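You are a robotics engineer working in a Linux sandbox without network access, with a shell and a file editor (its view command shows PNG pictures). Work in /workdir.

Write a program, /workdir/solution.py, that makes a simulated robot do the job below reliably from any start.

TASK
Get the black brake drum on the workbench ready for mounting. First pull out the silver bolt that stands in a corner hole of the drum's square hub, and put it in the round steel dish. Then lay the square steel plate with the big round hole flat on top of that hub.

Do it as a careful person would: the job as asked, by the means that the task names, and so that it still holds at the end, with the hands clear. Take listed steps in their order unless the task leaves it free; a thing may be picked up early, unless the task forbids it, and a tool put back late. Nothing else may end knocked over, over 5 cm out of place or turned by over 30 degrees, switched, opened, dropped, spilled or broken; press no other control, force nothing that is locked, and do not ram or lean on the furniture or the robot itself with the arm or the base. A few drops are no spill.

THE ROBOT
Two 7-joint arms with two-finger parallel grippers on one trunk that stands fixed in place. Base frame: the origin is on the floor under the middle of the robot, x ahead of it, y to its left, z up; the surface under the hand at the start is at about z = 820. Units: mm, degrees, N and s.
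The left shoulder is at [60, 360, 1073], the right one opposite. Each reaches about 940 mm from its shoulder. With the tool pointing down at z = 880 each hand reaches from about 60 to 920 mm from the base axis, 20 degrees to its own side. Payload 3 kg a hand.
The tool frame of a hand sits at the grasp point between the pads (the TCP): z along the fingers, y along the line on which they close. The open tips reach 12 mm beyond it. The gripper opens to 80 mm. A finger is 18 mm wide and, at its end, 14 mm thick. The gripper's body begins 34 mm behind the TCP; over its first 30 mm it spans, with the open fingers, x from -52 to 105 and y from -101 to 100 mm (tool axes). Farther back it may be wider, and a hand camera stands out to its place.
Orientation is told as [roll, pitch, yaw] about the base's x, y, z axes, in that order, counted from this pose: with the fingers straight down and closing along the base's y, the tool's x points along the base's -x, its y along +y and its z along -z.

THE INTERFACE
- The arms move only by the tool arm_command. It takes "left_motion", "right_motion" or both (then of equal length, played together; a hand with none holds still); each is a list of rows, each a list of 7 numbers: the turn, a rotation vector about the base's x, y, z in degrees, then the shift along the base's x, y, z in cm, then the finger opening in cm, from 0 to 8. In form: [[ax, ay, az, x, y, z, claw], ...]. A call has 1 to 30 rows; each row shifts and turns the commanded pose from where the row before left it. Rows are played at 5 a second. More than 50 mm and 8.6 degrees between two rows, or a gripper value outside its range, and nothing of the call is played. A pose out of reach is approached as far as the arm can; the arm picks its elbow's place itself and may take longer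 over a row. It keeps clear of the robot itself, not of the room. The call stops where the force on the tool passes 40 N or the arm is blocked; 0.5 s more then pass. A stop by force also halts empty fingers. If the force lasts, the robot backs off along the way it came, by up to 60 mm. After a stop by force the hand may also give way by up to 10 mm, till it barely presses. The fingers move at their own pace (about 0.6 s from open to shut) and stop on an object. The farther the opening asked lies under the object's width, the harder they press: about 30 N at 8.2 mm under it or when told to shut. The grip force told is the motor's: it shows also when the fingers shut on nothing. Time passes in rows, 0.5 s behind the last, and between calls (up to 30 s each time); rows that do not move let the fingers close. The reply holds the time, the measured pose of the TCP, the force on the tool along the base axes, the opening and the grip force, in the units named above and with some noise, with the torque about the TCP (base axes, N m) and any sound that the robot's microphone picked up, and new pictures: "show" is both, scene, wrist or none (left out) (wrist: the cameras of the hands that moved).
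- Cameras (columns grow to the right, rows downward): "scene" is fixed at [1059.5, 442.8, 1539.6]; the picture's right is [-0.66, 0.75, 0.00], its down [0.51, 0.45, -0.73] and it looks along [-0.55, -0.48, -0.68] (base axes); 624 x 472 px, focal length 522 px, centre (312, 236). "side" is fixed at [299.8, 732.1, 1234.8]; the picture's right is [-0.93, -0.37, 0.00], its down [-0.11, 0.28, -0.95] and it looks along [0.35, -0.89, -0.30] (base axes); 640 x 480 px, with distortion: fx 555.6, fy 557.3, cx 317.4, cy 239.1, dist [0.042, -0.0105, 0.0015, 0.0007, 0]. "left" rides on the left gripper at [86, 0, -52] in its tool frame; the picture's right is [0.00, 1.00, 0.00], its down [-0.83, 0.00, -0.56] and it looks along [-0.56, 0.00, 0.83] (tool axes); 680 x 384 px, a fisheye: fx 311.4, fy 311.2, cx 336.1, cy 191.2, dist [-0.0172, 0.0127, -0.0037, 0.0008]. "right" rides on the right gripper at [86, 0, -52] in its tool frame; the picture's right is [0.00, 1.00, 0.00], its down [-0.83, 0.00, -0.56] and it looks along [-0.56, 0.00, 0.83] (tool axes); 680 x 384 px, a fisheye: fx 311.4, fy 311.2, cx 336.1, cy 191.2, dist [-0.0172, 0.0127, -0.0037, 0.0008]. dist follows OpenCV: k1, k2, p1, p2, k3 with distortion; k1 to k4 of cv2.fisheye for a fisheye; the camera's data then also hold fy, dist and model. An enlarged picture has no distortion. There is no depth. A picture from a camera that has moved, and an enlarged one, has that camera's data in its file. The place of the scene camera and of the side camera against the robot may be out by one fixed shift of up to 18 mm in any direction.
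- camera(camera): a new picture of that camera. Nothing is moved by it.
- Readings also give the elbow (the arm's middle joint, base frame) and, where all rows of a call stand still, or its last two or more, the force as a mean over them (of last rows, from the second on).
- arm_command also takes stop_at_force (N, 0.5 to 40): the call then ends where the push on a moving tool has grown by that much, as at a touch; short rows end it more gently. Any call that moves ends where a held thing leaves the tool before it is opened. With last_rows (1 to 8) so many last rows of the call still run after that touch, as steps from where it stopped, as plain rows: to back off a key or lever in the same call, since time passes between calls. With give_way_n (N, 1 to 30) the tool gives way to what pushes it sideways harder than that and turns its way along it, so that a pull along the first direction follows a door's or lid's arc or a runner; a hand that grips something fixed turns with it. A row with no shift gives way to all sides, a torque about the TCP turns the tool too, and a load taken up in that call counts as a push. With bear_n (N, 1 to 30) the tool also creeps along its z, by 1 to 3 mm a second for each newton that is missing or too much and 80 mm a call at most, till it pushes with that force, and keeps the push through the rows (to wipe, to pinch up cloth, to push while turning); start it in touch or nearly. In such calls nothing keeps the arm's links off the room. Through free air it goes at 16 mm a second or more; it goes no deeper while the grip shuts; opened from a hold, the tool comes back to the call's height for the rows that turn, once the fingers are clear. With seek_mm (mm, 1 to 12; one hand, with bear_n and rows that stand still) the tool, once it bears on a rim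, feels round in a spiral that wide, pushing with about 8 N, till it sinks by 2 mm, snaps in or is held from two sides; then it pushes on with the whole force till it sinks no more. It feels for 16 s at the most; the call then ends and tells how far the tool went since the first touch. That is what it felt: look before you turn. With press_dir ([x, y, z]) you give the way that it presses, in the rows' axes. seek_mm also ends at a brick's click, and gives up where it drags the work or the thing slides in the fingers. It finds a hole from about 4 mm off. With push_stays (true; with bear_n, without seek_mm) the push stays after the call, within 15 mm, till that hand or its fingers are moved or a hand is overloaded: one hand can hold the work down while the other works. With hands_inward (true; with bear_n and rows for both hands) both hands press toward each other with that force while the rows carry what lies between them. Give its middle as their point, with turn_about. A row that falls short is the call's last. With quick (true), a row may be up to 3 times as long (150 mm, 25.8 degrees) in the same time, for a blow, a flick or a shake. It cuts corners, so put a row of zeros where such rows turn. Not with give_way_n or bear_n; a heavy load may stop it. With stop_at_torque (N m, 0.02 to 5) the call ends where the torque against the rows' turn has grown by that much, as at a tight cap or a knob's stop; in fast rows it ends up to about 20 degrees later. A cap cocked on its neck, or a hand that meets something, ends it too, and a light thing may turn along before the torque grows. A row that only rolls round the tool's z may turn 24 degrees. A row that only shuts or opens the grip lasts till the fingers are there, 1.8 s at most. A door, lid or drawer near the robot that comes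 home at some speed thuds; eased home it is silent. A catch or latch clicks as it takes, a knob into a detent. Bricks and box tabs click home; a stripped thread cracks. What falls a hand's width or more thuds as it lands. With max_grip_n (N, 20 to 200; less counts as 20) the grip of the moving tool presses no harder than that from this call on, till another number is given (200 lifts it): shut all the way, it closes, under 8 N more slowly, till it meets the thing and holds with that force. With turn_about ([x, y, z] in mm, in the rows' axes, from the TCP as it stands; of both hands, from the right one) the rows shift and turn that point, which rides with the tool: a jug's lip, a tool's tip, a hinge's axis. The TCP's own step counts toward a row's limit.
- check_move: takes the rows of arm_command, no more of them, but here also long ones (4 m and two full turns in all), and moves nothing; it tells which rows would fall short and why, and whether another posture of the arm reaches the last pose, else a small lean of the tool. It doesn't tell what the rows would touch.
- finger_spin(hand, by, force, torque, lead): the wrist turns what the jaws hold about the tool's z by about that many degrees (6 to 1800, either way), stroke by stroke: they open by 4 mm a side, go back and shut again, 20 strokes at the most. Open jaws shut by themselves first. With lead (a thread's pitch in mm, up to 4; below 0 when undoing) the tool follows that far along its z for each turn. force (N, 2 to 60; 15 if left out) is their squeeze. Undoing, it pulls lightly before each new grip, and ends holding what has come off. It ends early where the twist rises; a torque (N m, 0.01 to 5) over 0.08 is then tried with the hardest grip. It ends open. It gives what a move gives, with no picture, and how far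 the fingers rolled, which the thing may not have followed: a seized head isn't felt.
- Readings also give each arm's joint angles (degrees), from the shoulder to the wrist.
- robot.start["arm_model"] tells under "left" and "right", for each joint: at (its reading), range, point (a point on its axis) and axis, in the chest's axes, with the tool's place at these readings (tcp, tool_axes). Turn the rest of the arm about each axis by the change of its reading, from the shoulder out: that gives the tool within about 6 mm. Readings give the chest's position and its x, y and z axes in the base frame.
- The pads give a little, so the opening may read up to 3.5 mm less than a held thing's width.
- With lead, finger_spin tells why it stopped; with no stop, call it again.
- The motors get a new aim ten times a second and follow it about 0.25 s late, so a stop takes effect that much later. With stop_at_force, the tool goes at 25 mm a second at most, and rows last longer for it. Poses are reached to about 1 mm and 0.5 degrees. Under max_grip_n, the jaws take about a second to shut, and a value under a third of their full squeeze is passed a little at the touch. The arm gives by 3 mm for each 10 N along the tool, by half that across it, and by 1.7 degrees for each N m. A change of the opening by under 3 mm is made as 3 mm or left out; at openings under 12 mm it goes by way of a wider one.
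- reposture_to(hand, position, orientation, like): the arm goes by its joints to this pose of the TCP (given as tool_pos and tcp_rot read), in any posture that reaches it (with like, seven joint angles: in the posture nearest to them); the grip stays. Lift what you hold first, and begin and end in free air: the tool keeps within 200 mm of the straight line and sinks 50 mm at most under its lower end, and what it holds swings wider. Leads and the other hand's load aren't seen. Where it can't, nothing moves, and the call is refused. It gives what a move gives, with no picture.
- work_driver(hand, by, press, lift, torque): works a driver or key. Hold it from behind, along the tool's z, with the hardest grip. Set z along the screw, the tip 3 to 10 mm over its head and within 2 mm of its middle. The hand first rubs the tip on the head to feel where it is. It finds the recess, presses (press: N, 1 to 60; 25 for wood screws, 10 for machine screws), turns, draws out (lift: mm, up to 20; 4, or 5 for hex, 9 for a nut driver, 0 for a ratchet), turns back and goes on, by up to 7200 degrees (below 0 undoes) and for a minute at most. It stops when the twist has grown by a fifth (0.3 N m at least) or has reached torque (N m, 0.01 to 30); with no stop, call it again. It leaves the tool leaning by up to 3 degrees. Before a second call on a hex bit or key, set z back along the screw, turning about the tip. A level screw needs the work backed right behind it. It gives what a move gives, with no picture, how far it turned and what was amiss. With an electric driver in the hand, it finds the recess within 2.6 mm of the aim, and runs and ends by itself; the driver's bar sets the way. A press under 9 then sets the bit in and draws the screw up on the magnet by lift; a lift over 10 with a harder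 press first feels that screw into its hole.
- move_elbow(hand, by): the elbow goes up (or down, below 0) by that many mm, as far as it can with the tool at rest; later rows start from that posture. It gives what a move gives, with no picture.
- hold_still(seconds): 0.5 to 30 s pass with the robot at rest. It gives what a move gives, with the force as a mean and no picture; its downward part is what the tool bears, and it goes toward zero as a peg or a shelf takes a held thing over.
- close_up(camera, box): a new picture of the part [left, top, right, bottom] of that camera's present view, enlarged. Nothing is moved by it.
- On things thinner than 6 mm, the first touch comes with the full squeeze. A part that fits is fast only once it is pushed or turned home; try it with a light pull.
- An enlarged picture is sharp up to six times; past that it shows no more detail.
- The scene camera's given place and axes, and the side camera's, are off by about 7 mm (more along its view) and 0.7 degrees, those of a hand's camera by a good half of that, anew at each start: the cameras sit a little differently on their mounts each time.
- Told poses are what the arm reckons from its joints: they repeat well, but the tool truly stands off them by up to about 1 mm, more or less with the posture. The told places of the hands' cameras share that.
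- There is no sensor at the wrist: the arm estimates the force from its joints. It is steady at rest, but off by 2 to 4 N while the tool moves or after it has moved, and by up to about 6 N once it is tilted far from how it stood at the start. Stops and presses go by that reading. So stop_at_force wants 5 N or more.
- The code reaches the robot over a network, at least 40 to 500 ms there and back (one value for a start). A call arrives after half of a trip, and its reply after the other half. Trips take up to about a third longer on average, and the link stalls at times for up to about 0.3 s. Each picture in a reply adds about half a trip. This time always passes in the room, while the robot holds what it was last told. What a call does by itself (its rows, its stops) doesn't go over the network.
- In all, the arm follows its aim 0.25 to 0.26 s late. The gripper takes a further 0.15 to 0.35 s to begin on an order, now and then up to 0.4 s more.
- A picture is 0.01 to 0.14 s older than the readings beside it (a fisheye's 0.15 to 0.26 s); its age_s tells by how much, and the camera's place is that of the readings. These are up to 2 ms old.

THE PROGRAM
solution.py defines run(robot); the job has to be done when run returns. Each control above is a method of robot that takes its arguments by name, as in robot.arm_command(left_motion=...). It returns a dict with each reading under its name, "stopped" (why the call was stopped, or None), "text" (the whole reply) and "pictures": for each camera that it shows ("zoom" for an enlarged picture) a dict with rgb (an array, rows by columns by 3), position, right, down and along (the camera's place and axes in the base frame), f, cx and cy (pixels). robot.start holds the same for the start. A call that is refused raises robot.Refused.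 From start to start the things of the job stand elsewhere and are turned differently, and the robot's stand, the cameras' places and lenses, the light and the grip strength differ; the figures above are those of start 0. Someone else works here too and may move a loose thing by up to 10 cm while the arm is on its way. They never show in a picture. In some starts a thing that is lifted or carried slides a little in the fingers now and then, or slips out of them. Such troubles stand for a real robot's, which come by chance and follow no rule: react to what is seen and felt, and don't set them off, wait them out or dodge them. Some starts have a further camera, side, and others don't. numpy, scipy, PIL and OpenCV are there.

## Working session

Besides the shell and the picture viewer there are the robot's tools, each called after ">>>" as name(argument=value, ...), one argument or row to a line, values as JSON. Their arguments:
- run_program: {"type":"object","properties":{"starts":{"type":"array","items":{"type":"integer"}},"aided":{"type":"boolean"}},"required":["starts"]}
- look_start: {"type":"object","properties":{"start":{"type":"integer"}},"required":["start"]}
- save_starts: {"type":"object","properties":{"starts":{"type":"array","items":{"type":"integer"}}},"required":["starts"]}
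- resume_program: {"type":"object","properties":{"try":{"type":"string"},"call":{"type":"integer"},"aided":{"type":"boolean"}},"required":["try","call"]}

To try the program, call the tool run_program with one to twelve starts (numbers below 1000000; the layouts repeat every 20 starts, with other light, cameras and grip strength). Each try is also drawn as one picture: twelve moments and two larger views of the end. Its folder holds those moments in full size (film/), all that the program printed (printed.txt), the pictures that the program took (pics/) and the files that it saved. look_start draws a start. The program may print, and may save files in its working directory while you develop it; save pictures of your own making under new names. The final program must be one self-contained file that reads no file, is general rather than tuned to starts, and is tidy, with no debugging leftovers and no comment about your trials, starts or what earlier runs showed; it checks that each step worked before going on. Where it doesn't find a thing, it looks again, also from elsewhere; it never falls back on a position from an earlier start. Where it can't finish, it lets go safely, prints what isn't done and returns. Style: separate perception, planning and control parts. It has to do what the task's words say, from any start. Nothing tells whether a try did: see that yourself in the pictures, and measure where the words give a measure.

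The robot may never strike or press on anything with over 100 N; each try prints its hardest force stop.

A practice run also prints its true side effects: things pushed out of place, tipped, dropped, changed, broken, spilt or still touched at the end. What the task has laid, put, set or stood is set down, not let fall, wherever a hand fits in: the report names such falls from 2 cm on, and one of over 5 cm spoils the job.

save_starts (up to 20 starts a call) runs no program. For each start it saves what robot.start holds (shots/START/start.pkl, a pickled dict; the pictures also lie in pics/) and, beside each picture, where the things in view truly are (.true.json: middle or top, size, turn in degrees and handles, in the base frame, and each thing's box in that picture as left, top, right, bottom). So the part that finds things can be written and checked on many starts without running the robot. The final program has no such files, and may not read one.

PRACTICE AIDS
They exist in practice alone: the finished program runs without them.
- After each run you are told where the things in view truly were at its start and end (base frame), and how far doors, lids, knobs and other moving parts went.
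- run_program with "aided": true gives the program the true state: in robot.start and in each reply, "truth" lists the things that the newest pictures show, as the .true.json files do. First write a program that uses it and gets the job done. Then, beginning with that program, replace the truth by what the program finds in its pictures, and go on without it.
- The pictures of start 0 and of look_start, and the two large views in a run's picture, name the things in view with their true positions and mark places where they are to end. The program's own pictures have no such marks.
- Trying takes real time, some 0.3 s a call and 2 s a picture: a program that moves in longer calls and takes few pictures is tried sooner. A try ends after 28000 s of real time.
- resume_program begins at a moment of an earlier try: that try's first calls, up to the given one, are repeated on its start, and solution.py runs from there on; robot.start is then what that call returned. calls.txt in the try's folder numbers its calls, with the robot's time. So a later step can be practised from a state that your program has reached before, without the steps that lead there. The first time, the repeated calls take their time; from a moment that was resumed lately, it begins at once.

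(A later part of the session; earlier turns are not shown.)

```bash
cd /workdir && cat src/a_head.py src/c_plan.py
```

```text
"""Get the brake drum ready: move the silver bolt from its hub to the dish, then lay the plate on the hub.

The plate is wider than the jaws open, so it is carried by spreading both fingers inside its big hole.
Parts of this file: geometry, perception, planning, control, and the job that ties them together.
Lengths are in mm, angles in degrees and forces in N; places are in the base frame.
"""
import itertools
from dataclasses import dataclass, field, replace
from functools import cached_property, lru_cache

import cv2
import numpy as np
from scipy import fft, ndimage
from scipy.linalg import block_diag
from scipy.optimize import least_squares
from scipy.spatial.transform import Rotation

# ======================================================================================
# Geometry
# ======================================================================================

BENCH_Z = 820.0                     # nominal; the hand feels for each surface that it works on

# Sizes of the parts. Heights count from the surface that a part stands on.
CORNER_HOLES = np.array([[32.0, 36.0], [-32.0, 36.0], [-32.0, -36.0], [32.0, -36.0]])
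DRUM_RADIUS, DRUM_RIM, DRUM_FACE, DRUM_FITTINGS = 124.3, 94.5, 98.0, 120.0
HUB_HALF, HUB_TOP = (45.3, 49.3), 122.0
BOSS_RADIUS, BOSS_TOP = 22.4, 137.0
BOLT_TOP, BOLT_LENGTH, BOLT_HEAD, FLANGE_RADIUS = 140.0, 41.0, 9.0, 10.5
BOLT_RINGS = np.array([(along, 4.8) for along in np.linspace(-20.5, 9.0, 11)]     # from its middle, and radius
                      + [(9.5, FLANGE_RADIUS), (11.3, FLANGE_RADIUS)] + [(along, 8.2) for along in (14.5, 17.5, 20.5)])
PLATE_HALF, PLATE_THICK, PLATE_RADIUS, BORE_RADIUS = (52.0, 56.0), 10.0, 72.0, 23.5
DISH_RADIUS, DISH_RIM, DISH_FLOOR_RADIUS, DISH_FLOOR = 73.0, 42.0, 61.0, 14.0
CLUTTER_TOP = 55.0                  # small things that lie about on the bench

# The hand, in its tool frame.
TIP_LENGTH, FINGER_HALF_WIDTH = 12.0, 9.0
FINGER_PROFILE = ((TIP_LENGTH, 14), (-4, 14), (-9, 18), (-15, 23), (-21, 27))        # z, and the thickness there
TOOL_DOWN = np.diag([-1.0, 1.0, -1.0])
UP = np.array([0.0, 0.0, 1.0])
SIDES = ("left", "right")


class Trouble(Exception):
    """A step did not work; the text says what was noticed."""


def turn(axis, degrees):
    return Rotation.from_euler(axis, degrees, degrees=True).as_matrix()


def heading(degrees):
    return np.array([np.cos(np.radians(degrees)), np.sin(np.radians(degrees)), 0.0])


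def bearing(vector):
    return float(np.degrees(np.arctan2(vector[1], vector[0])))


def wrap(angle, period=360.0):
    return (angle + period / 2) % period - period / 2


def span(a, b):
    """Level distance between two points, or between rows of points."""
    return np.linalg.norm(np.asarray(a)[..., :2] - np.asarray(b)[..., :2], axis=-1)


def box_points(xs, ys, zs):
    return np.array(list(itertools.product(xs, ys, zs)), float)


def bolt_drop(lean):
    """How far the lowest point of the bolt lies under its middle, when it leans that much from upright."""
    return float((BOLT_RINGS @ (-np.cos(np.radians(lean)), np.sin(np.radians(lean)))).max())


@dataclass(frozen=True)
class Pose:
    """A pose of the tool. It leans only about the line on which the fingers close, so the pads stay upright.

    The yaw is not wrapped, which keeps track of the wrist's winding. A positive tilt raises the camera.
    """
    pos: np.ndarray
    yaw: float
    tilt: float = 0.0

    @cached_property
    def axes(self):
        return turn("yz", [self.tilt, self.yaw]) @ TOOL_DOWN

    @property
    def tip_drop(self):
        """How far the lowest corner of the finger tips lies under the TCP."""
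        tilt = np.radians(self.tilt)
        return TIP_LENGTH * np.cos(tilt) + FINGER_HALF_WIDTH * abs(np.sin(tilt))

    def to_base(self, points):
        return self.pos + np.asarray(points) @ self.axes.T

    def shifted(self, shift):
        return replace(self, pos=self.pos + shift)

    def raised(self, height):
        return self.shifted(UP * height)

    def at_height(self, z):
        return self.raised(z - self.pos[2])

    def swung(self, centre, degrees):
        """This pose turned about the upright line through a point."""
        return Pose(centre + turn("z", degrees) @ (self.pos - centre), self.yaw + degrees, self.tilt)

    def towards(self, other, share):
        return Pose(self.pos + (other.pos - self.pos) * share, self.yaw + (other.yaw - self.yaw) * share,
                    self.tilt + (other.tilt - self.tilt) * share)


@dataclass(frozen=True)
class Place:
    """Where a part is: the middle of its underside, its axes, and how well a picture bears that out (0 to 1)."""
    pos: np.ndarray
    axes: np.ndarray = field(default_factory=lambda: np.eye(3))
    score: float = 0.0

    @property
    def yaw(self):
        return bearing(self.axes[:, 0])

    @property
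    def lean(self):
        return float(np.degrees(np.arccos(np.clip(self.axes[2, 2], -1, 1))))

    def to_base(self, points):
        return self.pos + np.asarray(points) @ self.axes.T

    def to_own(self, points):
        return (np.asarray(points) - self.pos) @ self.axes

    def above(self, height):
        return self.to_base(UP * height)

    def turned(self, degrees):
        return replace(self, axes=turn("z", degrees) @ self.axes)

    def laid_at(self, z):
        """This place, brought upright onto a surface at that height."""
        return Place(np.append(self.pos[:2], z), turn("z", self.yaw), self.score)

    def seen_from(self, frame):
        """This place in the frame of a tool pose or of another place."""
        return replace(self, pos=(self.pos - frame.pos) @ frame.axes, axes=frame.axes.T @ self.axes)

    def carried_by(self, frame):
        """The reverse of seen_from."""
        return replace(self, pos=frame.to_base(self.pos), axes=frame.axes @ self.axes)


# ======================================================================================
# Planning
# ======================================================================================

HAND_POINTS = np.vstack([
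    box_points((-34, 0, 34), np.linspace(-102, 102, 11), (-34, -72, -110)),     # body
    box_points((-52,), (-22, 0, 22), (-34, -62, -90)),                          # box on its front
    box_points((64, 85, 106), (-20, 0, 20), (-34, -72)),                        # camera
])
PLATE_HULL = np.vstack([square(np.add(PLATE_HALF, 2), height, 0, 1, 14).points for height in (-1, PLATE_THICK + 1)])
CAMERA_PLACE = (86.0, 0.0, -52.0)
WRIST_BACK, WRIST_OFFSET, LINK_RADIUS = 207.0, 88.0, 65.0
WRIST_REACH = (228.0, 706.0)        # nearest and farthest distance of the wrist from the shoulder
WINDING = {"left": (-198.0, 108.0), "right": (-108.0, 198.0)}   # yaw against the arm's own direction
HOVER, OVER_BOSS = 55.0, 22.0       # heights from which a thing is approached
THREAD_START, UNSCREW = 13.0, 60.0  # the lift at which the bolt's thread catches, and the turn allowed to free it
BOLT_OPENING, SPREAD = 34.0, 42.0
ROLL_STROKE = 22.0                  # a bolt that rolls under the finger tips stays under them for this stroke


def finger_points(opening):
    xs, half = (-FINGER_HALF_WIDTH, 0, FINGER_HALF_WIDTH), opening / 2
    return np.vstack([box_points(xs, (-half - thick, -half, half, half + thick), (z,)) for z, thick in FINGER_PROFILE])


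def block_gap(points, block):
    """Distance of points from an upright block with rounded corners; negative inside.

    block: x and y of its middle, half length and half width of its core, the radius round that, and its height.
    """
    beyond = abs(points[:, :2] - block[:2]) - block[2:4]
    out = np.linalg.norm(np.maximum(beyond, 0), axis=1) + np.minimum(beyond.max(axis=1), 0) - block[4]
    up = points[:, 2] - block[5]
    return np.where((out > 0) & (up > 0), np.hypot(out, up), np.maximum(out, up))


BOSS = (0, 0, 0, 0, BOSS_RADIUS, BOSS_TOP)
HUB = (0, 0, HUB_HALF[0] - 14, HUB_HALF[1] - 14, 14, HUB_TOP)
DRUM_BODY = (0, 0, 0, 0, DRUM_RADIUS, DRUM_FACE)
FITTINGS = ((78, 0, 0, 0, 9, DRUM_FITTINGS), (-70, 42, 0, 0, 8, DRUM_FACE + 8), (0, 102, 0, 16, 8, DRUM_FITTINGS))
DRUM_IN_DETAIL = (BOSS, HUB, DRUM_BODY, *FITTINGS)
DRUM_IN_BULK = (BOSS, HUB, DRUM_BODY, (0, 0, 0, 0, DRUM_RADIUS - 8, DRUM_FITTINGS))
DISH_IN_BULK = (0, 0, 0, 0, DISH_RADIUS + 2, DISH_RIM)


@dataclass
class World:
    """What is known of the things on the bench."""
    drum: Place = None
    dish: Place = None
    plate: Place = None
    bench: Chart = None

    def gap(self, points, floor=0.0, drum_shape=DRUM_IN_BULK, hollow_dish=False):
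        """The least distance of the points from the drum, the dish, and a level that high over the bench."""
        gaps = [points[:, 2] - BENCH_Z - floor]
        if self.drum is not None:
            on_drum = self.drum.to_own(points)
            gaps += [block_gap(on_drum, block) for block in drum_shape]
        if self.dish is not None:
            gaps.append(self.dish_gap(points) if hollow_dish else block_gap(points - self.dish.pos, DISH_IN_BULK))
        return float(np.min(gaps))

    def floors(self, points):
        """The lowest and the highest surface on which a small thing may rest at each point; they differ at the hub."""
        low = BENCH_Z + np.select([span(points, self.drum.pos) < DRUM_RADIUS,
                                   span(points, self.dish.pos) < DISH_FLOOR_RADIUS], [DRUM_FACE, DISH_FLOOR])
        return low, np.where(span(points, self.drum.pos) < max(HUB_HALF) + 8, BENCH_Z + HUB_TOP, low)

    def relief(self, centre):
        """A grid round a point, at the height that the middle of a loose bolt would have at each place."""
        grid = level_grid(centre - 400, centre + 400, 1.5)
        grid[..., 2] = self.floors(grid)[1] + FLANGE_RADIUS
        return grid

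    def dish_gap(self, points):
        """The dish is hollow: a floor, and a wall that slopes out to the rim."""
        radius, height = span(points, self.dish.pos), points[:, 2] - BENCH_Z
        wall = np.interp(height, (DISH_FLOOR, DISH_RIM), (DISH_FLOOR_RADIUS, DISH_RADIUS - 2))
        beside = np.maximum(wall - radius, radius - DISH_RADIUS - 2)
        over = height - DISH_RIM
        from_wall = np.where((beside > 0) & (over > 0), np.hypot(beside, over), np.maximum(beside, over))
        return np.where(radius < wall, np.minimum(from_wall, height - DISH_FLOOR), from_wall)

    def clutter_risk(self, points):
        """How deep the points reach into the space that small things on the bench may take up."""
        if self.bench is None:
            return 0.0
        doubt = np.clip(1 - self.bench.room(points) / 20, 0, 1)
        return float(np.max(doubt * np.maximum(BENCH_Z + CLUTTER_TOP - points[:, 2], 0)))


class Reach:
    """A rough model of what one arm can do. It ranks poses; the robot's own check has the last word."""

    def __init__(self, side, start):
        self.side = side
        in_chest = np.array(start["arm_model"][side]["point"][0])
        self.shoulder = np.array(start["chest position"]) + in_chest @ np.array(start["chest axes"])
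        self.rest = self.waiting_pose(np.array(start["pictures"]["scene"]["position"], float))

    def direction(self, point):
        return bearing(np.asarray(point)[:2] - self.shoulder[:2])

    def yaws(self, point, step):
        low, high = WINDING[self.side]
        return self.direction(point) + np.arange(np.ceil(low / step), np.floor(high / step) + 1) * step

    def wrist(self, pose):
        along = pose.axes[:, 2]
        top = pose.pos - WRIST_BACK * along
        out = top - self.shoulder
        out = out - (out @ along) * along
        return top - WRIST_OFFSET * out / np.linalg.norm(out)

    def strain(self, *poses):
        """Zero for easy poses, growing near the arm's limits, and infinite past them."""
        worst = 0.0
        for pose in poses:
            distance = np.linalg.norm(self.wrist(pose) - self.shoulder)
            winding = pose.yaw - self.direction(pose.pos)
            spare = min(distance - WRIST_REACH[0], WRIST_REACH[1] - distance)
            spare_turn = min(winding - WINDING[self.side][0], WINDING[self.side][1] - winding)
            if spare < 0 or spare_turn < -1:
                return np.inf
            sideways = abs(pose.tilt * np.sin(np.radians(winding)))
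            worst = max(worst, max(0, 1 - spare / 20) + max(0, 1 - spare_turn / 20) * 0.6 + sideways / 30)
        return worst

    def crowding(self, pose, world, least=6.0, drum_shape=DRUM_IN_BULK):
        """Zero where hand and forearm are well clear of everything, and infinite nearer than `least`."""
        hand = pose.to_base(HAND_POINTS)
        wrist = self.wrist(pose)
        forearm = wrist + np.linspace(0, 0.5, 6)[:, None] * (self.shoulder + 150 * UP - wrist)
        gap = min(world.gap(hand, 0, drum_shape), world.gap(forearm) - LINK_RADIUS)
        return np.inf if gap < least else 2 * max(0, 1 - gap / 22) + max(0, 4 - gap) + world.clutter_risk(hand) / 5

    def drawn_in(self, pose):
        """The pose brought near enough to the shoulder for the tool to turn freely."""
        return pose.shifted(-heading(self.direction(pose.pos)) * max(0.0, span(pose.pos, self.shoulder) - 620))

    def lookouts(self):
        """High poses from which the hand camera, one after another, sees all that the arm can reach."""
        for swing, tilt in itertools.product((0, -40, 40), (-10, 20)):
            yield Pose(self.shoulder + 520 * heading(swing) + 70 * UP, swing, tilt)

    def waiting_pose(self, camera):
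        """Where the hand waits: out of the way of the other arm, and of the sight of the bench from that camera."""
        def hidden_share(pose):
            hand = np.linspace(pose.pos, pose.raised(WRIST_BACK + LINK_RADIUS).pos, 6) - camera
            return np.mean(np.linalg.norm(np.cross(sights[:, None], hand), axis=2).min(axis=1) < 100)

        sights = box_points(range(300, 951, 50), range(-600, 601, 50), (BENCH_Z,)) - camera
        sights /= np.linalg.norm(sights, axis=1, keepdims=True)
        swings = np.array([25.0, 45.0, 65.0, 85.0]) * (1 if self.side == "left" else -1)
        return min((Pose(self.shoulder + 310 * heading(swing) + 150 * UP, swing) for swing in swings),
                   key=lambda pose: hidden_share(pose) + abs(pose.yaw) / 1000)


def ranked(options):
    """The plans of (cost, plan) pairs, cheapest first, without the impossible ones."""
    return [plan for cost, plan in sorted(options, key=lambda option: option[0]) if np.isfinite(cost)]


def look_poses(reach, world, target, winding=0.0, height=110.0, angle=30.0):
    """Poses, with about the given winding, whose camera sees the target at about that angle from the tool's z."""
    options = []
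    for off, tilt, back in itertools.product(range(-60, 61, 15), (0, -12, -24, 15), (-45, -20, 0, 40, 80, 130)):
        yaw = reach.direction(target) + winding + off
        pose = Pose(target + height * UP - back * heading(yaw), yaw, tilt)
        while world.gap(pose.to_base(np.vstack([HAND_POINTS, finger_points(80)])), CLUTTER_TOP) < 35:
< truncated lines 330-364 >
... = 0.0


def bolt_between_pads(bolt, pose):
    """How pads at that pose would meet a loose bolt: a cost, the height of the touch, and its span along their line."""
    local = bolt.seen_from(pose)
    way = local.axes[:, 2]
    along, radius = BOLT_RINGS.T
    x, y, _ = (local.pos + along[:, None] * way).T
    ahead, aside = (radius * np.sqrt(max(1 - part ** 2, 0)) for part in way[:2])
    on_pads, near = abs(x) < FINGER_HALF_WIDTH - 1, abs(x) - ahead < FINGER_HALF_WIDTH + 2
    if not on_pads.any():
        return np.inf, 0.0, (0.0, 0.0)
    ring = np.argmax(on_pads * (radius - abs(x) / 20))
    cost = min(3 * abs(way[1]), 13 - 12 * abs(way[1])) + abs(x[ring]) / 8 + abs(along[ring]) / 25
    cost += 0.5 * (radius[near].max() > radius[ring])
    return cost, bolt.above(along[ring])[2], ((y - aside)[near].min(), (y + aside)[near].max())


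def straddles(pose, low, high):
    """(cost, grasp) of the ways, best first, to have the fingers round a span of their line.

    Close to a wall, one finger of the wide open hand can rake a thing in.
    """
    wide = 77 - (high - low)
    for depth, (left, right) in itertools.product((8, 5, 3), ((9, 9), (3, 9), (9, 3), (3, 3), (3, wide), (wide, 3))):
        middle = pose.to_base((0, (low - left + high + right) / 2, 0)) - depth * UP
        cost = (8 - depth) / 5 + (abs(9 - left) + abs(9 - right)) / 12
        yield cost, Grasp(middle, pose.yaw, pose.tilt, high - low + left + right)


def loose_grasps(reach, world, bolt, contents):
    """(cost, grasp) of the ways to take a bolt that lies, leans or stands somewhere, best across its shank.

    contents: the chart of the dish, whose other things the fingers should keep off.
    """
    def sweep(grasp, width):
        return grasp.to_base(box_points((-7, 0, 7), np.linspace(-0.5, 0.5, 11) * width, (TIP_LENGTH,)))

    def has_room(grasp):
        fingers = grasp.to_base(finger_points(grasp.opening))
        swept = np.vstack([sweep(grasp, grasp.opening) + 3 * UP] + [fingers + lift * UP for lift in (3, 13, 23, 33)])
        return (world.gap(grasp.to_base(HAND_POINTS), 0, DRUM_IN_DETAIL) > 1
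                and world.gap(swept, 0, DRUM_IN_DETAIL, True) > 1.5)

    others = contents.without(bolt.to_base(BOLT_RINGS[:, :1] * UP), 13)
    yaws = reach.yaws(bolt.pos, 10) + wrap(bearing(bolt.axes[:, 2]) - reach.direction(bolt.pos), 10)
    for yaw, tilt, ahead in itertools.product(yaws, (0, -7, -14, -21, 12, 25, 38), range(-28, 29, 4)):
        pose = Pose(bolt.pos + heading(yaw) * (ahead + 5 * np.sin(np.radians(tilt))), yaw, tilt).raised(5)
        cost, z, (low, high) = bolt_between_pads(bolt, pose)
        pose = pose.at_height(z + pose.tip_drop)
        cost += abs(tilt) / 20 + reach.strain(pose, pose.raised(HOVER))
        if np.isfinite(cost) and world.gap(pose.to_base(HAND_POINTS), 0, DRUM_IN_DETAIL) > -20:
            options = straddles(pose, low, high)
            if span(bolt.pos, world.dish.pos) < DISH_RADIUS:
                options = sorted(((more + 15 * others.share_taken(sweep(grasp, grasp.opening + 26)), grasp)
                                  for more, grasp in options), key=lambda option: option[0])
            for more, grasp in itertools.islice((option for option in options if has_room(option[1])), 1):
                yield cost + more + reach.crowding(grasp, world, 1.0, DRUM_IN_DETAIL), grasp


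def touch_pose(pose, point):
    """The pose, turned like `pose`, that has the lowest edge of the shut finger tips at a point."""
    return pose.shifted(point - pose.to_base((-FINGER_HALF_WIDTH * np.sign(pose.tilt), 0, TIP_LENGTH)))


def away_from_wall(bolt, dish):
    """The way in which a lying bolt has to roll to get nearer to the middle of the dish."""
    across = heading(bearing(bolt.axes[:, 2]) + 90)
    return across if across @ (dish.pos - bolt.pos) > 0 else -across


def rollings(reach, world, bolt):
    """(cost, pose) of the ways to put the shut finger tips on the flange of a bolt that lies along the wall of the
    dish. There are none where a finger fits between the two."""
    way = away_from_wall(bolt, world.dish)
    if bolt.lean < 60 or span(bolt.pos - 22 * way, world.dish.pos) < DISH_FLOOR_RADIUS - 2:
        return
    crest = np.append(bolt.above(6)[:2], BENCH_Z + DISH_FLOOR + 2 * FLANGE_RADIUS)
    for turns, inward in itertools.product((-2, -1, 0, 1, 2), (-2, 0, 2, 4, 6)):
        pose = touch_pose(Pose(crest, bearing(way) + 90 + 180 * turns), crest + inward * way)
        if world.dish_gap(pose.to_base(finger_points(0))).min() > 2.5:
            yield inward / 4 + reach.strain(pose, pose.raised(HOVER)) + reach.crowding(pose, world), pose


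def bolt_layings(reach, world, bolt, opening, chart):
    """Poses that lay the held bolt into the dish, as flat as can be and on a free part of its floor.

    bolt: its place in the tool frame. opening: that of the fingers as they let go. chart: what lies in the dish.
    """
    floor = world.dish.above(DISH_FLOOR)
    spots = floor + box_points(np.arange(-44, 45, 4), np.arange(-44, 45, 4), (0,))
    spots = spots[span(spots, floor) < 45]
    along, radii = np.array([-22, -12, 0, 10, 18]), np.array([4, 5, 6, FLANGE_RADIUS, 9])
    options = []
    for yaw, tilt in itertools.product(reach.yaws(floor, 15), (30, 20, 10, 0, -10, -20)):
        hold = Pose(np.zeros(3), yaw, tilt)
        held = bolt.carried_by(hold)
        way = heading(bearing(held.axes[:, 2]))
        free = (chart.room(spots[:, None] + along[:, None] * way) - radii).min(axis=1)
        lowest = min(held.pos[2] - bolt_drop(held.lean), -hold.tip_drop)
        tip = np.append(held.above(-BOLT_LENGTH / 2)[:2], lowest)
        for index in np.argsort(-free)[:12]:
            pose = hold.shifted(spots[index] - way * BOLT_LENGTH / 2 - tip)
            if world.dish_gap(pose.raised(3).to_base(finger_points(opening))).min() > 2:
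                cost = reach.strain(pose, pose.raised(HOVER)) + reach.crowding(pose, world)
                options.append((cost + abs(80 - held.lean) / 25 + max(0, 9 - free[index]) / 2, pose))
    return ranked(options)


def bench_layings(reach, world):
    """Poses low over the bench, well clear of the drum and the dish, from which a small thing can be set down."""
    spots = [reach.shoulder * (1, 1, 0) + BENCH_Z * UP + distance * heading(swing)
             for distance, swing in itertools.product((450, 550), range(-40, 41, 20))]
    centre = (world.drum or world.dish).pos
    poses = [Pose(spot + CLUTTER_TOP * UP, reach.direction(spot)) for spot in spots]
    return ranked((span(pose.pos, centre) / 100 + reach.crowding(pose, world, 40), pose) for pose in poses)


def spread_depth(tilt):
    """How deep the finger tips go into the plate's hole: little, so that the boss can enter it from below."""
    return min(6.0 + abs(tilt) / 7, PLATE_THICK - 1)


def plate_grasp(plate, yaw, tilt):
    """The pose that has the finger tips in the middle of the plate's hole."""
    pose = Pose(plate.above(PLATE_THICK), yaw, tilt)
    lean = np.radians(tilt)
    pose = pose.shifted(heading(yaw) * (TIP_LENGTH - 2) * np.sin(lean))
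    return pose.raised(pose.tip_drop - spread_depth(tilt))


def pose_for_plate(held, pose, goal):
    """The pose, with the yaw and tilt of `pose`, that brings the middle of the held plate to `goal`."""
    return pose.shifted(goal - held.carried_by(pose).pos)


def plate_grasps(reach, world, plate, tilts):
    """(cost, pose) of every way in which one arm can take the plate."""
    for yaw, tilt in itertools.product(reach.yaws(plate.pos, 10), tilts):
        pose = plate_grasp(plate, yaw, tilt)
        cost = reach.strain(pose, pose.raised(HOVER))
        if np.isfinite(cost):
            cost += reach.crowding(pose, world) + abs(tilt) / 12
        if np.isfinite(cost):
            yield cost, pose


def hub_layings(reach, world, held, grasp):
    """(cost, pose) of the ways to hold the plate over the boss with its corner holes over those of the hub."""
    twist = wrap(world.drum.yaw - held.carried_by(grasp).yaw, 180)
    for extra in (-360, -180, 0, 180, 360):
        pose = pose_for_plate(held, replace(grasp, yaw=grasp.yaw + twist + extra), world.drum.above(BOSS_TOP))
        yield reach.strain(pose, pose.raised(OVER_BOSS)) + abs(twist + extra) / 150, pose


@dataclass(frozen=True)
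class Transfer:
    """One move of the plate: "mount" puts it on the hub; "lift", "slide" and "drag" bring it to a handier spot."""
    kind: str
    reach: Reach
    grasp: Pose
    laying: Pose


def mounts(reach, world):
    """(cost, transfer) of the ways in which one arm can bring the plate straight onto the hub."""
    if block_gap(world.drum.to_own(world.plate.to_base(PLATE_HULL)), DRUM_BODY).min() < 3:
        return
    for cost, grasp in plate_grasps(reach, world, world.plate, (0, -8, 8, -15, 15)):
        for more, laying in hub_layings(reach, world, world.plate.seen_from(grasp), grasp):
            yield cost + more, Transfer("mount", reach, grasp, laying)


def relay_spots(reaches, world):
    """(cost, point) of bare spots of the bench, by how well an arm can bring the plate from there onto the hub.

    Of the spots out of that arm's reach, the nearer are the better.
    """
    def effort(reach, point):
        return min(reach.strain(Pose(point, reach.direction(point), tilt)) + abs(tilt) / 12 for tilt in (0, -8, -15))

    spots = world.bench.grid[::4, ::4].reshape(-1, 3)
    rooms = world.bench.room(spots)
    bare = (rooms > PLATE_RADIUS + 4) & (span(spots, world.drum.pos) > DRUM_RADIUS + 115)
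    onto = [effort(reach, world.drum.above(BOSS_TOP + 40)) for reach in reaches]
    for spot, room in zip(spots[bare], rooms[bare]):
        handy = min(cost + min(2 * effort(reach, spot + 30 * UP), 5 + abs(span(spot, reach.shoulder) - 800) / 15)
                    for cost, reach in zip(onto, reaches))
        if span(spot, world.plate.pos) > 30 and np.isfinite(handy):
            yield handy + max(0, 110 - room) / 15 + span(spot, world.plate.pos) / 300, spot


def relays(reach, world, spots):
    """(cost, transfer) of the ways in which one arm can bring the plate to one of the spots; sliding is preferred."""
    plate = world.plate
    grasps = sorted(plate_grasps(reach, world, plate, (0, -10, 10, -18, 18, 24, 30, 35)), key=lambda option: option[0])
    firm = [option for option in grasps if abs(option[1].tilt) < 20]
    least_room = min(PLATE_RADIUS + 5, world.bench.room(plate.pos[None])[0] - 4)
    found = 0
    for spot_cost, spot in spots:
        can_slide = world.bench.room(np.linspace(plate.pos, spot, 20)).min() > least_room
        for (cost, grasp), twist in itertools.product((grasps if can_slide else firm)[:6], (0, -30, 30, -60, 60)):
            laying = pose_for_plate(plate.seen_from(grasp), replace(grasp, yaw=grasp.yaw + twist), spot)
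            low = [grasp.towards(laying, share) for share in ((0.33, 0.67, 1) if can_slide else (1,))]
            cost += spot_cost + reach.strain(*low, laying.raised(HOVER)) + abs(twist) / 60 + (0 if can_slide else 2)
            if np.isfinite(cost):
                cost += max(reach.crowding(pose, world) for pose in low)
                found += np.isfinite(cost)
                yield cost, Transfer("slide" if can_slide else "lift", reach, grasp, laying)
        if found > 300:
            return


def drags(reach, world):
    """(cost, transfer) of the ways to draw the plate along with the finger tips pressed on its rim: out from under
    the drum, or nearer to an arm that cannot reach its hole."""
    plate = world.plate
    if span(plate.pos, world.drum.pos) < DRUM_RADIUS + 70:
        way, length = bearing(plate.pos - world.drum.pos), DRUM_RADIUS + 95 - span(plate.pos, world.drum.pos)
    else:
        way, length = bearing(reach.shoulder - plate.pos), span(plate.pos, reach.shoulder) - 830
    spots = [(sx * x, sy * y, PLATE_THICK) for x, y in ((38, 0), (0, 40), (44, 18), (16, 48), (42, 46))
             for sx, sy in itertools.product((1, -1), repeat=2)]
    for spot in plate.to_base(np.unique(spots, axis=0)):
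        off = wrap(bearing(spot - plate.pos) - way)
        if abs(off) > 75 or length < 20:
            continue
        shift = length * heading(way + off / 2)
        room = world.bench.room((plate.pos + shift)[None])[0] if world.bench else 0
        for yaw, tilt in itertools.product(reach.yaws(plate.pos, 10), (0, -12, -20, 20, 28, 35, 42)):
            grasp = touch_pose(Pose(spot, yaw, tilt), spot)
            laying = grasp.shifted(shift)
            cost = abs(off) / 30 + abs(tilt) / 15 + max(0, PLATE_RADIUS - room) / 15
            cost += reach.strain(grasp, laying, grasp.raised(HOVER))
            if np.isfinite(cost):
                cost += reach.crowding(grasp, world, 4.0) + reach.crowding(laying, world)
                yield cost, Transfer("drag", reach, grasp, laying)


def transfers(reaches, world):
    """The ways to move the plate next, best first."""
    options = [option for reach in reaches for option in mounts(reach, world)]
    if min((cost for cost, _ in options), default=np.inf) > 4:
        options += [(cost + 10, transfer) for reach in reaches for cost, transfer in drags(reach, world)]
        if world.bench:
            spots = sorted(relay_spots(reaches, world), key=lambda option: option[0])
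            options += [(cost + 3, transfer) for reach in reaches for cost, transfer in relays(reach, world, spots)]
    return ranked(options)


def handiest(reaches, world):
    """The arms' models in the order of how well they can move the plate."""
    return [transfer.reach for transfer in transfers(reaches, world)] + sorted(
        reaches, key=lambda reach: span(reach.shoulder, world.plate.pos))[:1]


def path_poses(waypoints):
    """Poses at short steps along the waypoints."""
    for a, b in zip(waypoints, waypoints[1:]):
        steps = int(max(np.linalg.norm(b.pos - a.pos) / 25, abs(b.yaw - a.yaw) / 12)) + 2
        yield from (a.towards(b, share) for share in np.linspace(0, 1, steps))


def route(reach, world, start, goal, load=(), gap=20.0):
    """Waypoints from start to goal: straight if that is clear, else over the top, no higher than needed.

    Far out, the arm draws in before it turns the tool. load: points of a held thing in the tool frame.
    """
    points = np.vstack([HAND_POINTS, finger_points(40), *load])

    def lifted(waypoints):
        for z in min(start.pos[2], goal.pos[2]) + np.arange(0, 400, 10):
            high = [pose.at_height(max(z, pose.pos[2])) for pose in waypoints]
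            if all(world.gap(pose.to_base(points), CLUTTER_TOP) >= gap for pose in path_poses(high)):
                break
        return [*high, goal]

    inner = reach.drawn_in(start), reach.drawn_in(goal)
    for vias in ((), inner[1:], inner[:1], inner):
        waypoints = lifted([start, *vias, goal])
        if np.isfinite(reach.strain(*list(path_poses(waypoints))[1:-1])):
            return waypoints
    return lifted([start, *inner, goal])
```

```bash
cd /workdir && cat src/d_ctl.py src/b3_bolt.py
```

```text
# ======================================================================================
# Control
# ======================================================================================

FAST, CARRY, SLOW, CREEP = 45.0, 26.0, 12.0, 2.0    # longest row, in mm
ROW_TURN, ROW_LIMIT = 8.0, 28
TOUCH_FORCE, SEAT_FORCE, ROLL_FORCE, PULL_FORCE, DRAG_FORCE, SLIDE_FORCE = 6.0, 8.0, 8.0, 10.0, 15.0, 20.0
OVERRUN = 12.0                      # how far past an expected touch the tool feels, since the arm gives
PRELOAD = 3.0                       # how far the arm has to give to pull lightly
EMPTY, RELEASE = 0.5, 11.0          # shut fingers narrower than this hold nothing; how far they open to let go
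FREE_AIR = BENCH_Z + 310            # from this height on, the hand may swing as it likes
DISH_FRAMING = {"height": 135, "angle": 18}


def row_between(a, b, opening):
    spin = Rotation.from_matrix(b.axes @ a.axes.T).as_rotvec(degrees=True)
    return [float(value) for value in (*spin, *(b.pos - a.pos) / 10, opening / 10)]


def rows_through(poses, opening):
    return [row_between(a, b, opening) for a, b in zip(poses, poses[1:])]


class Arm:
    """Moves one arm. Rows count from the commanded pose, so that pose is tracked here as `aim`."""

    def __init__(self, robot, side):
        self.robot, self.side = robot, side
        self.reach, self.eye = Reach(side, robot.start), Eye()
        self.reading = robot.start
        self.aim = self.measured(0.0)
        self.easy_joints = self.joints
        self.opening = float(np.clip(round(self.width), 0, 80))
        self.holds = None           # the place of a held thing in the tool frame
        self.last_held_at = self.pos

    @property
    def pace(self):
        return CARRY if self.holds else FAST

    @property
    def axes(self):
        return turn("xyz", self.reading[self.side + "_tcp_rot"]) @ TOOL_DOWN

    @property
    def pos(self):
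        return np.array(self.reading[self.side + "_tool_pos"], float)

    def to_base(self, points):
        return self.pos + np.asarray(points) @ self.axes.T

    @property
    def width(self):
        return float(self.reading[self.side + "_width"])

    @property
    def joints(self):
        return [float(angle) for angle in self.reading[self.side + "_joint angles"]]

    @property
    def is_wound_up(self):
        """Whether the upper arm has turned far about itself, which leaves the shoulder little room to swing."""
        return abs(self.joints[2] - self.easy_joints[2]) > 60

    def measured(self, about_yaw):
        """The pose that the readings tell, with the winding nearest to that yaw."""
        _, tilt, yaw = self.reading[self.side + "_tcp_rot"]
        return Pose(self.pos, about_yaw + wrap(yaw - about_yaw), tilt)

    def can_pass(self, waypoints):
        """Asks the robot whether the tool can go through the waypoints from where it is."""
        poses = [self.aim]
        for goal in waypoints:
            start = poses[-1]
            count = int(abs(goal.yaw - start.yaw) / 60) + 1
            poses += [start.towards(goal, (k + 1) / count) for k in range(count)]
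        try:
            reply = self.robot.check_move(**{self.side + "_motion": rows_through(poses, self.opening)})
        except self.robot.Refused:
            return False
        return "would fall short" not in reply["text"]

    def play(self, poses, **options):
        """Plays one call through the poses, and tells why it was stopped, if it was."""
        rows = rows_through([self.aim, *poses], self.opening)
        was_gripping = self.opening == 0 and self.width > EMPTY
        self.reading = self.robot.arm_command(**{self.side + "_motion": rows}, **options)
        stopped = self.reading["stopped"]
        if was_gripping:
            self.last_held_at = self.pos
        if stopped and "left the tool" in stopped:
            self.holds = None
        if stopped:
            yaw = self.reading[self.side + "_tcp_rot"][2]
            near = min([self.aim, *poses],
                       key=lambda pose: np.linalg.norm(pose.pos - self.pos) + abs(wrap(pose.yaw - yaw)))
            self.aim = self.measured(near.yaw)
        else:
            self.aim = poses[-1]
        return stopped

    def move(self, waypoints, pace=FAST):
        """Goes through the waypoints, easing in and out of each leg."""
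        for goal in waypoints:
            start = self.aim
            angle = np.hypot(goal.yaw - start.yaw, goal.tilt - start.tilt)
            length = 1.5 * max(np.linalg.norm(goal.pos - start.pos) / pace, angle / min(ROW_TURN, pace / 4))
            calls = int(np.ceil(length / ROW_LIMIT)) if length > 0.05 else 0
            for call in range(calls):
                time = np.linspace(0, 1, int(np.ceil(length / calls)) + 1)[1:]
                stopped = self.play([start.towards(goal, (call + s) / calls) for s in time * time * (3 - 2 * time)])
                if stopped:
                    raise Trouble(f"the {self.side} arm was stopped ({stopped})")
            miss = np.linalg.norm(self.pos - goal.pos)
            if miss > 8:
                self.aim = self.measured(goal.yaw)
                raise Trouble(f"the {self.side} arm fell short by {miss:.0f} mm")

    def settle(self, goal, tolerance=1.0):
        """Goes to a pose nearby, and trims away what the arm misses it by."""
        self.move([goal], SLOW)
        for _ in range(2):
            miss = goal.pos - self.pos
            if np.linalg.norm(miss) < tolerance:
                break
            self.play([self.aim.shifted(0.7 * miss)])

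    def feel(self, goal, force=TOUCH_FORCE, pace=CREEP):
        """Goes gently toward a pose, and tells whether it met something on the way. A stop counts once it repeats."""
        last_stop = None
        while True:
            start = self.aim
            count = int(np.ceil(max(np.linalg.norm(goal.pos - start.pos) / pace, abs(goal.yaw - start.yaw) / 5, 1)))
            steps = [start.towards(goal, (k + 1) / count) for k in range(count)]
            if self.play(steps[:ROW_LIMIT], stop_at_force=force):
                if last_stop is not None and np.linalg.norm(self.pos - last_stop) < 1.5:
                    return True
                last_stop = self.pos
            elif count <= ROW_LIMIT:
                return False

    def drag(self, touch, shift, force):
        """Feels down onto a thing that the finger tips meet at that pose, and presses on it while going sideways."""
        self.move([touch.raised(15)], SLOW)
        if not self.feel(touch.raised(-OVERRUN)):
            raise Trouble("the thing to be drawn along was not felt where it was seen")
        start = self.aim
        self.play([start.shifted(shift * share) for share in (0, 0, 0, 0, *np.linspace(0, 1, 22))],
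                  bear_n=force, press_dir=[0, 0, -1])
        self.play([self.aim.raised(OVERRUN)])
        self.aim = self.measured(start.yaw)
        self.rise()

    def reposture(self, pose):
        """Goes to a pose by the joints, into the posture that is most like the one at the start."""
        self.reading = self.robot.reposture_to(hand=self.side, position=[float(value) for value in pose.pos],
                                               orientation=[0.0, pose.tilt, pose.yaw], like=self.easy_joints)
        self.aim = self.measured(pose.yaw)

    def grip(self, opening):
        self.opening = opening
        self.play([self.aim])

    def rise(self, height=HOVER):
        self.move([self.aim.raised(height)], SLOW)

    def picture(self):
        return self.robot.camera(camera=self.side)["pictures"][self.side]

    def view(self):
        return self.eye.view(self.picture())


@dataclass(frozen=True)
class Changes:
    """How much the look of each point of a grid has changed between earlier and later views."""
    grid: np.ndarray
    amounts: np.ndarray

    @classmethod
    def between(cls, pairs, grid):
        amounts = 0
        for before, after in pairs:
            old, new = before.sample(grid), after.sample(grid)
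            seen = ndimage.binary_erosion(np.isfinite(old + new), iterations=3)
            old, new = np.nan_to_num(old), np.nan_to_num(new)
            new -= ndimage.gaussian_filter((new - old) * seen, 15)
            change = np.maximum(new - ndimage.maximum_filter(old, 2), ndimage.minimum_filter(old, 2) - new)
            amounts += np.clip(change - 0.04, 0, 0.2) * seen
        return cls(grid, ndimage.gaussian_filter(amounts, 3))

    def at(self, points):
        """From 0 where nothing has changed to 1 where something clearly has."""
        return np.minimum(look_up(self.grid, self.amounts, points) / 0.4, 1)

    def spots(self, count=5):
        """The middles of bolt-sized changes, best first; those near the middle of the grid count for more."""
        blobs = ndimage.gaussian_filter(self.amounts, 2.5) - ndimage.gaussian_filter(self.amounts, 16)
        blobs /= 1 + (span(self.grid, self.grid.mean(axis=(0, 1))) / 400) ** 2
        for _ in range(count):
            spot = self.grid[np.unravel_index(np.argmax(blobs), blobs.shape)]
            blobs[span(self.grid, spot) < 45] = -1
            yield spot


BOLT_SURE = 0.46                    # the score from which a fit of the loose bolt is believed
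PATCH, TEMPLATE = 144, 64           # widths of the patch in which a loose bolt is sought, and of its likeness
SLANT_STEP, SPIN_STEP = 10.0, 7.5


@lru_cache(maxsize=None)
def bolt_templates(slant, spin):
    """How the bolt looks, that far from side-on and with its head in that direction: the edge of its silhouette,
    and its glitter against plainer surroundings."""
    steps = np.arange(TEMPLATE) - TEMPLATE // 2
    spot = (steps[:, None] + 1j * steps) * np.exp(-1j * np.radians(spin))
    x, y = spot.real[..., None], abs(spot.imag[..., None])
    along, radius = BOLT_RINGS.T
    depth = radius * np.sin(np.radians(slant)) * np.sqrt(np.maximum(1 - (y / radius) ** 2, 0))
    rings = np.minimum(radius - y, depth + 0.3 - abs(x - along * np.cos(np.radians(slant))))
    solid = np.interp(spot.real / np.cos(np.radians(min(slant, 85))), along, radius, -9, -9) - abs(spot.imag)
    inside = np.clip(np.maximum(rings.max(axis=2), solid) + 0.5, 0, 1)
    shank = np.clip(rings[..., along < 2].max(axis=2) + 0.5, 0, 1)
    around = ndimage.maximum_filter(inside, 11) - ndimage.maximum_filter(inside, 3)
    slope = ndimage.gaussian_filter(inside, 0.7, (1, 0)) + 1j * ndimage.gaussian_filter(inside, 0.7, (0, 1))
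    silhouette = slope ** 2 / (abs(slope) + 1e-6)
    detail = 0.2 * shank / shank.sum() + 0.2 * inside / inside.sum() - 0.4 * around / around.sum()
    return np.array([silhouette / np.sqrt(120 * abs(silhouette).sum()), detail], np.complex64)


def bolt_scorer(view, centre, spots):
    """A function that tells, for a direction of the bolt's axis, how well the view shows its middle at each spot."""
    sight = centre - view.pos
    axes = Rotation.align_vectors([sight], [UP])[0].as_matrix()
    patch = centre + level_grid((-PATCH / 2, -PATCH / 2, 0), (PATCH / 2, PATCH / 2), 1.0) @ axes.T
    spectra = fft.fft2([edge_field(view, patch, 0.025) ** 2, abs(edge_field(view, patch, 0.06)) ** 2])
    local = (spots - view.pos) @ axes
    corners = local[:, :2] / local[:, 2:] * np.linalg.norm(sight) + (PATCH - TEMPLATE) / 2
    cells = np.rint(corners).astype(int) % PATCH @ (PATCH, 1)

    def score(direction):
        way = direction @ axes
        slant = np.degrees(np.arcsin(min(abs(way[2]), 1)))
        templates = bolt_templates(SLANT_STEP * round(slant / SLANT_STEP), SPIN_STEP * round(bearing(way) / SPIN_STEP))
        return fft.ifft2((spectra * np.conj(fft.fft2(templates, (PATCH, PATCH)))).sum(axis=0)).real.ravel()[cells]

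    return score


def fit_bolt(views, centre, floors, changes=None):
    """The place of the loose bolt's middle, with its z toward the head, that the views bear out best near a point.

    A place is likelier where something has changed, and where the bolt would lie or stand on a surface.
    The worst view counts for less, since the bolt may be hidden in it.
    floors: a function that tells the lowest and the highest surface at points.
    """
    poses = [(yaw, lean) for lean in range(0, 181, 10)
             for yaw in np.linspace(0, 360, int(40 * np.sin(np.radians(lean))) + 1, endpoint=False)]
    for half, step in ((34.0, 2.0), (5.0, 1.0)):
        steps = np.arange(-half, half + 0.1, step)
        spots = centre + box_points(steps, steps, steps[abs(steps) < 25])
        low, high = floors(spots)
        news = 0.1 * (changes.at(spots) if changes else 1)
        scorers = [bolt_scorer(view, centre, spots) for view in views]
        best = Place(centre, score=-np.inf)
        for yaw, lean in poses:
            axes, foot = turn("yz", [lean, yaw]), spots[:, 2] - bolt_drop(lean)
            seen = np.array([score(axes[:, 2]) for score in scorers])
            scores = (seen.sum(axis=0) - 0.6 * seen.min(axis=0)) / (len(views) - 0.6) + news
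            scores -= 0.04 * np.maximum(low - foot - 2, 0) + 0.012 * np.clip(foot - high - 2, 0, 8)
            scores -= 0.07 * (10 < lean < 60 or 110 < lean < 170)
            if scores.max() > best.score:
                best = Place(spots[np.argmax(scores)], axes, float(scores.max()))
        centre = best.pos
    return best
```

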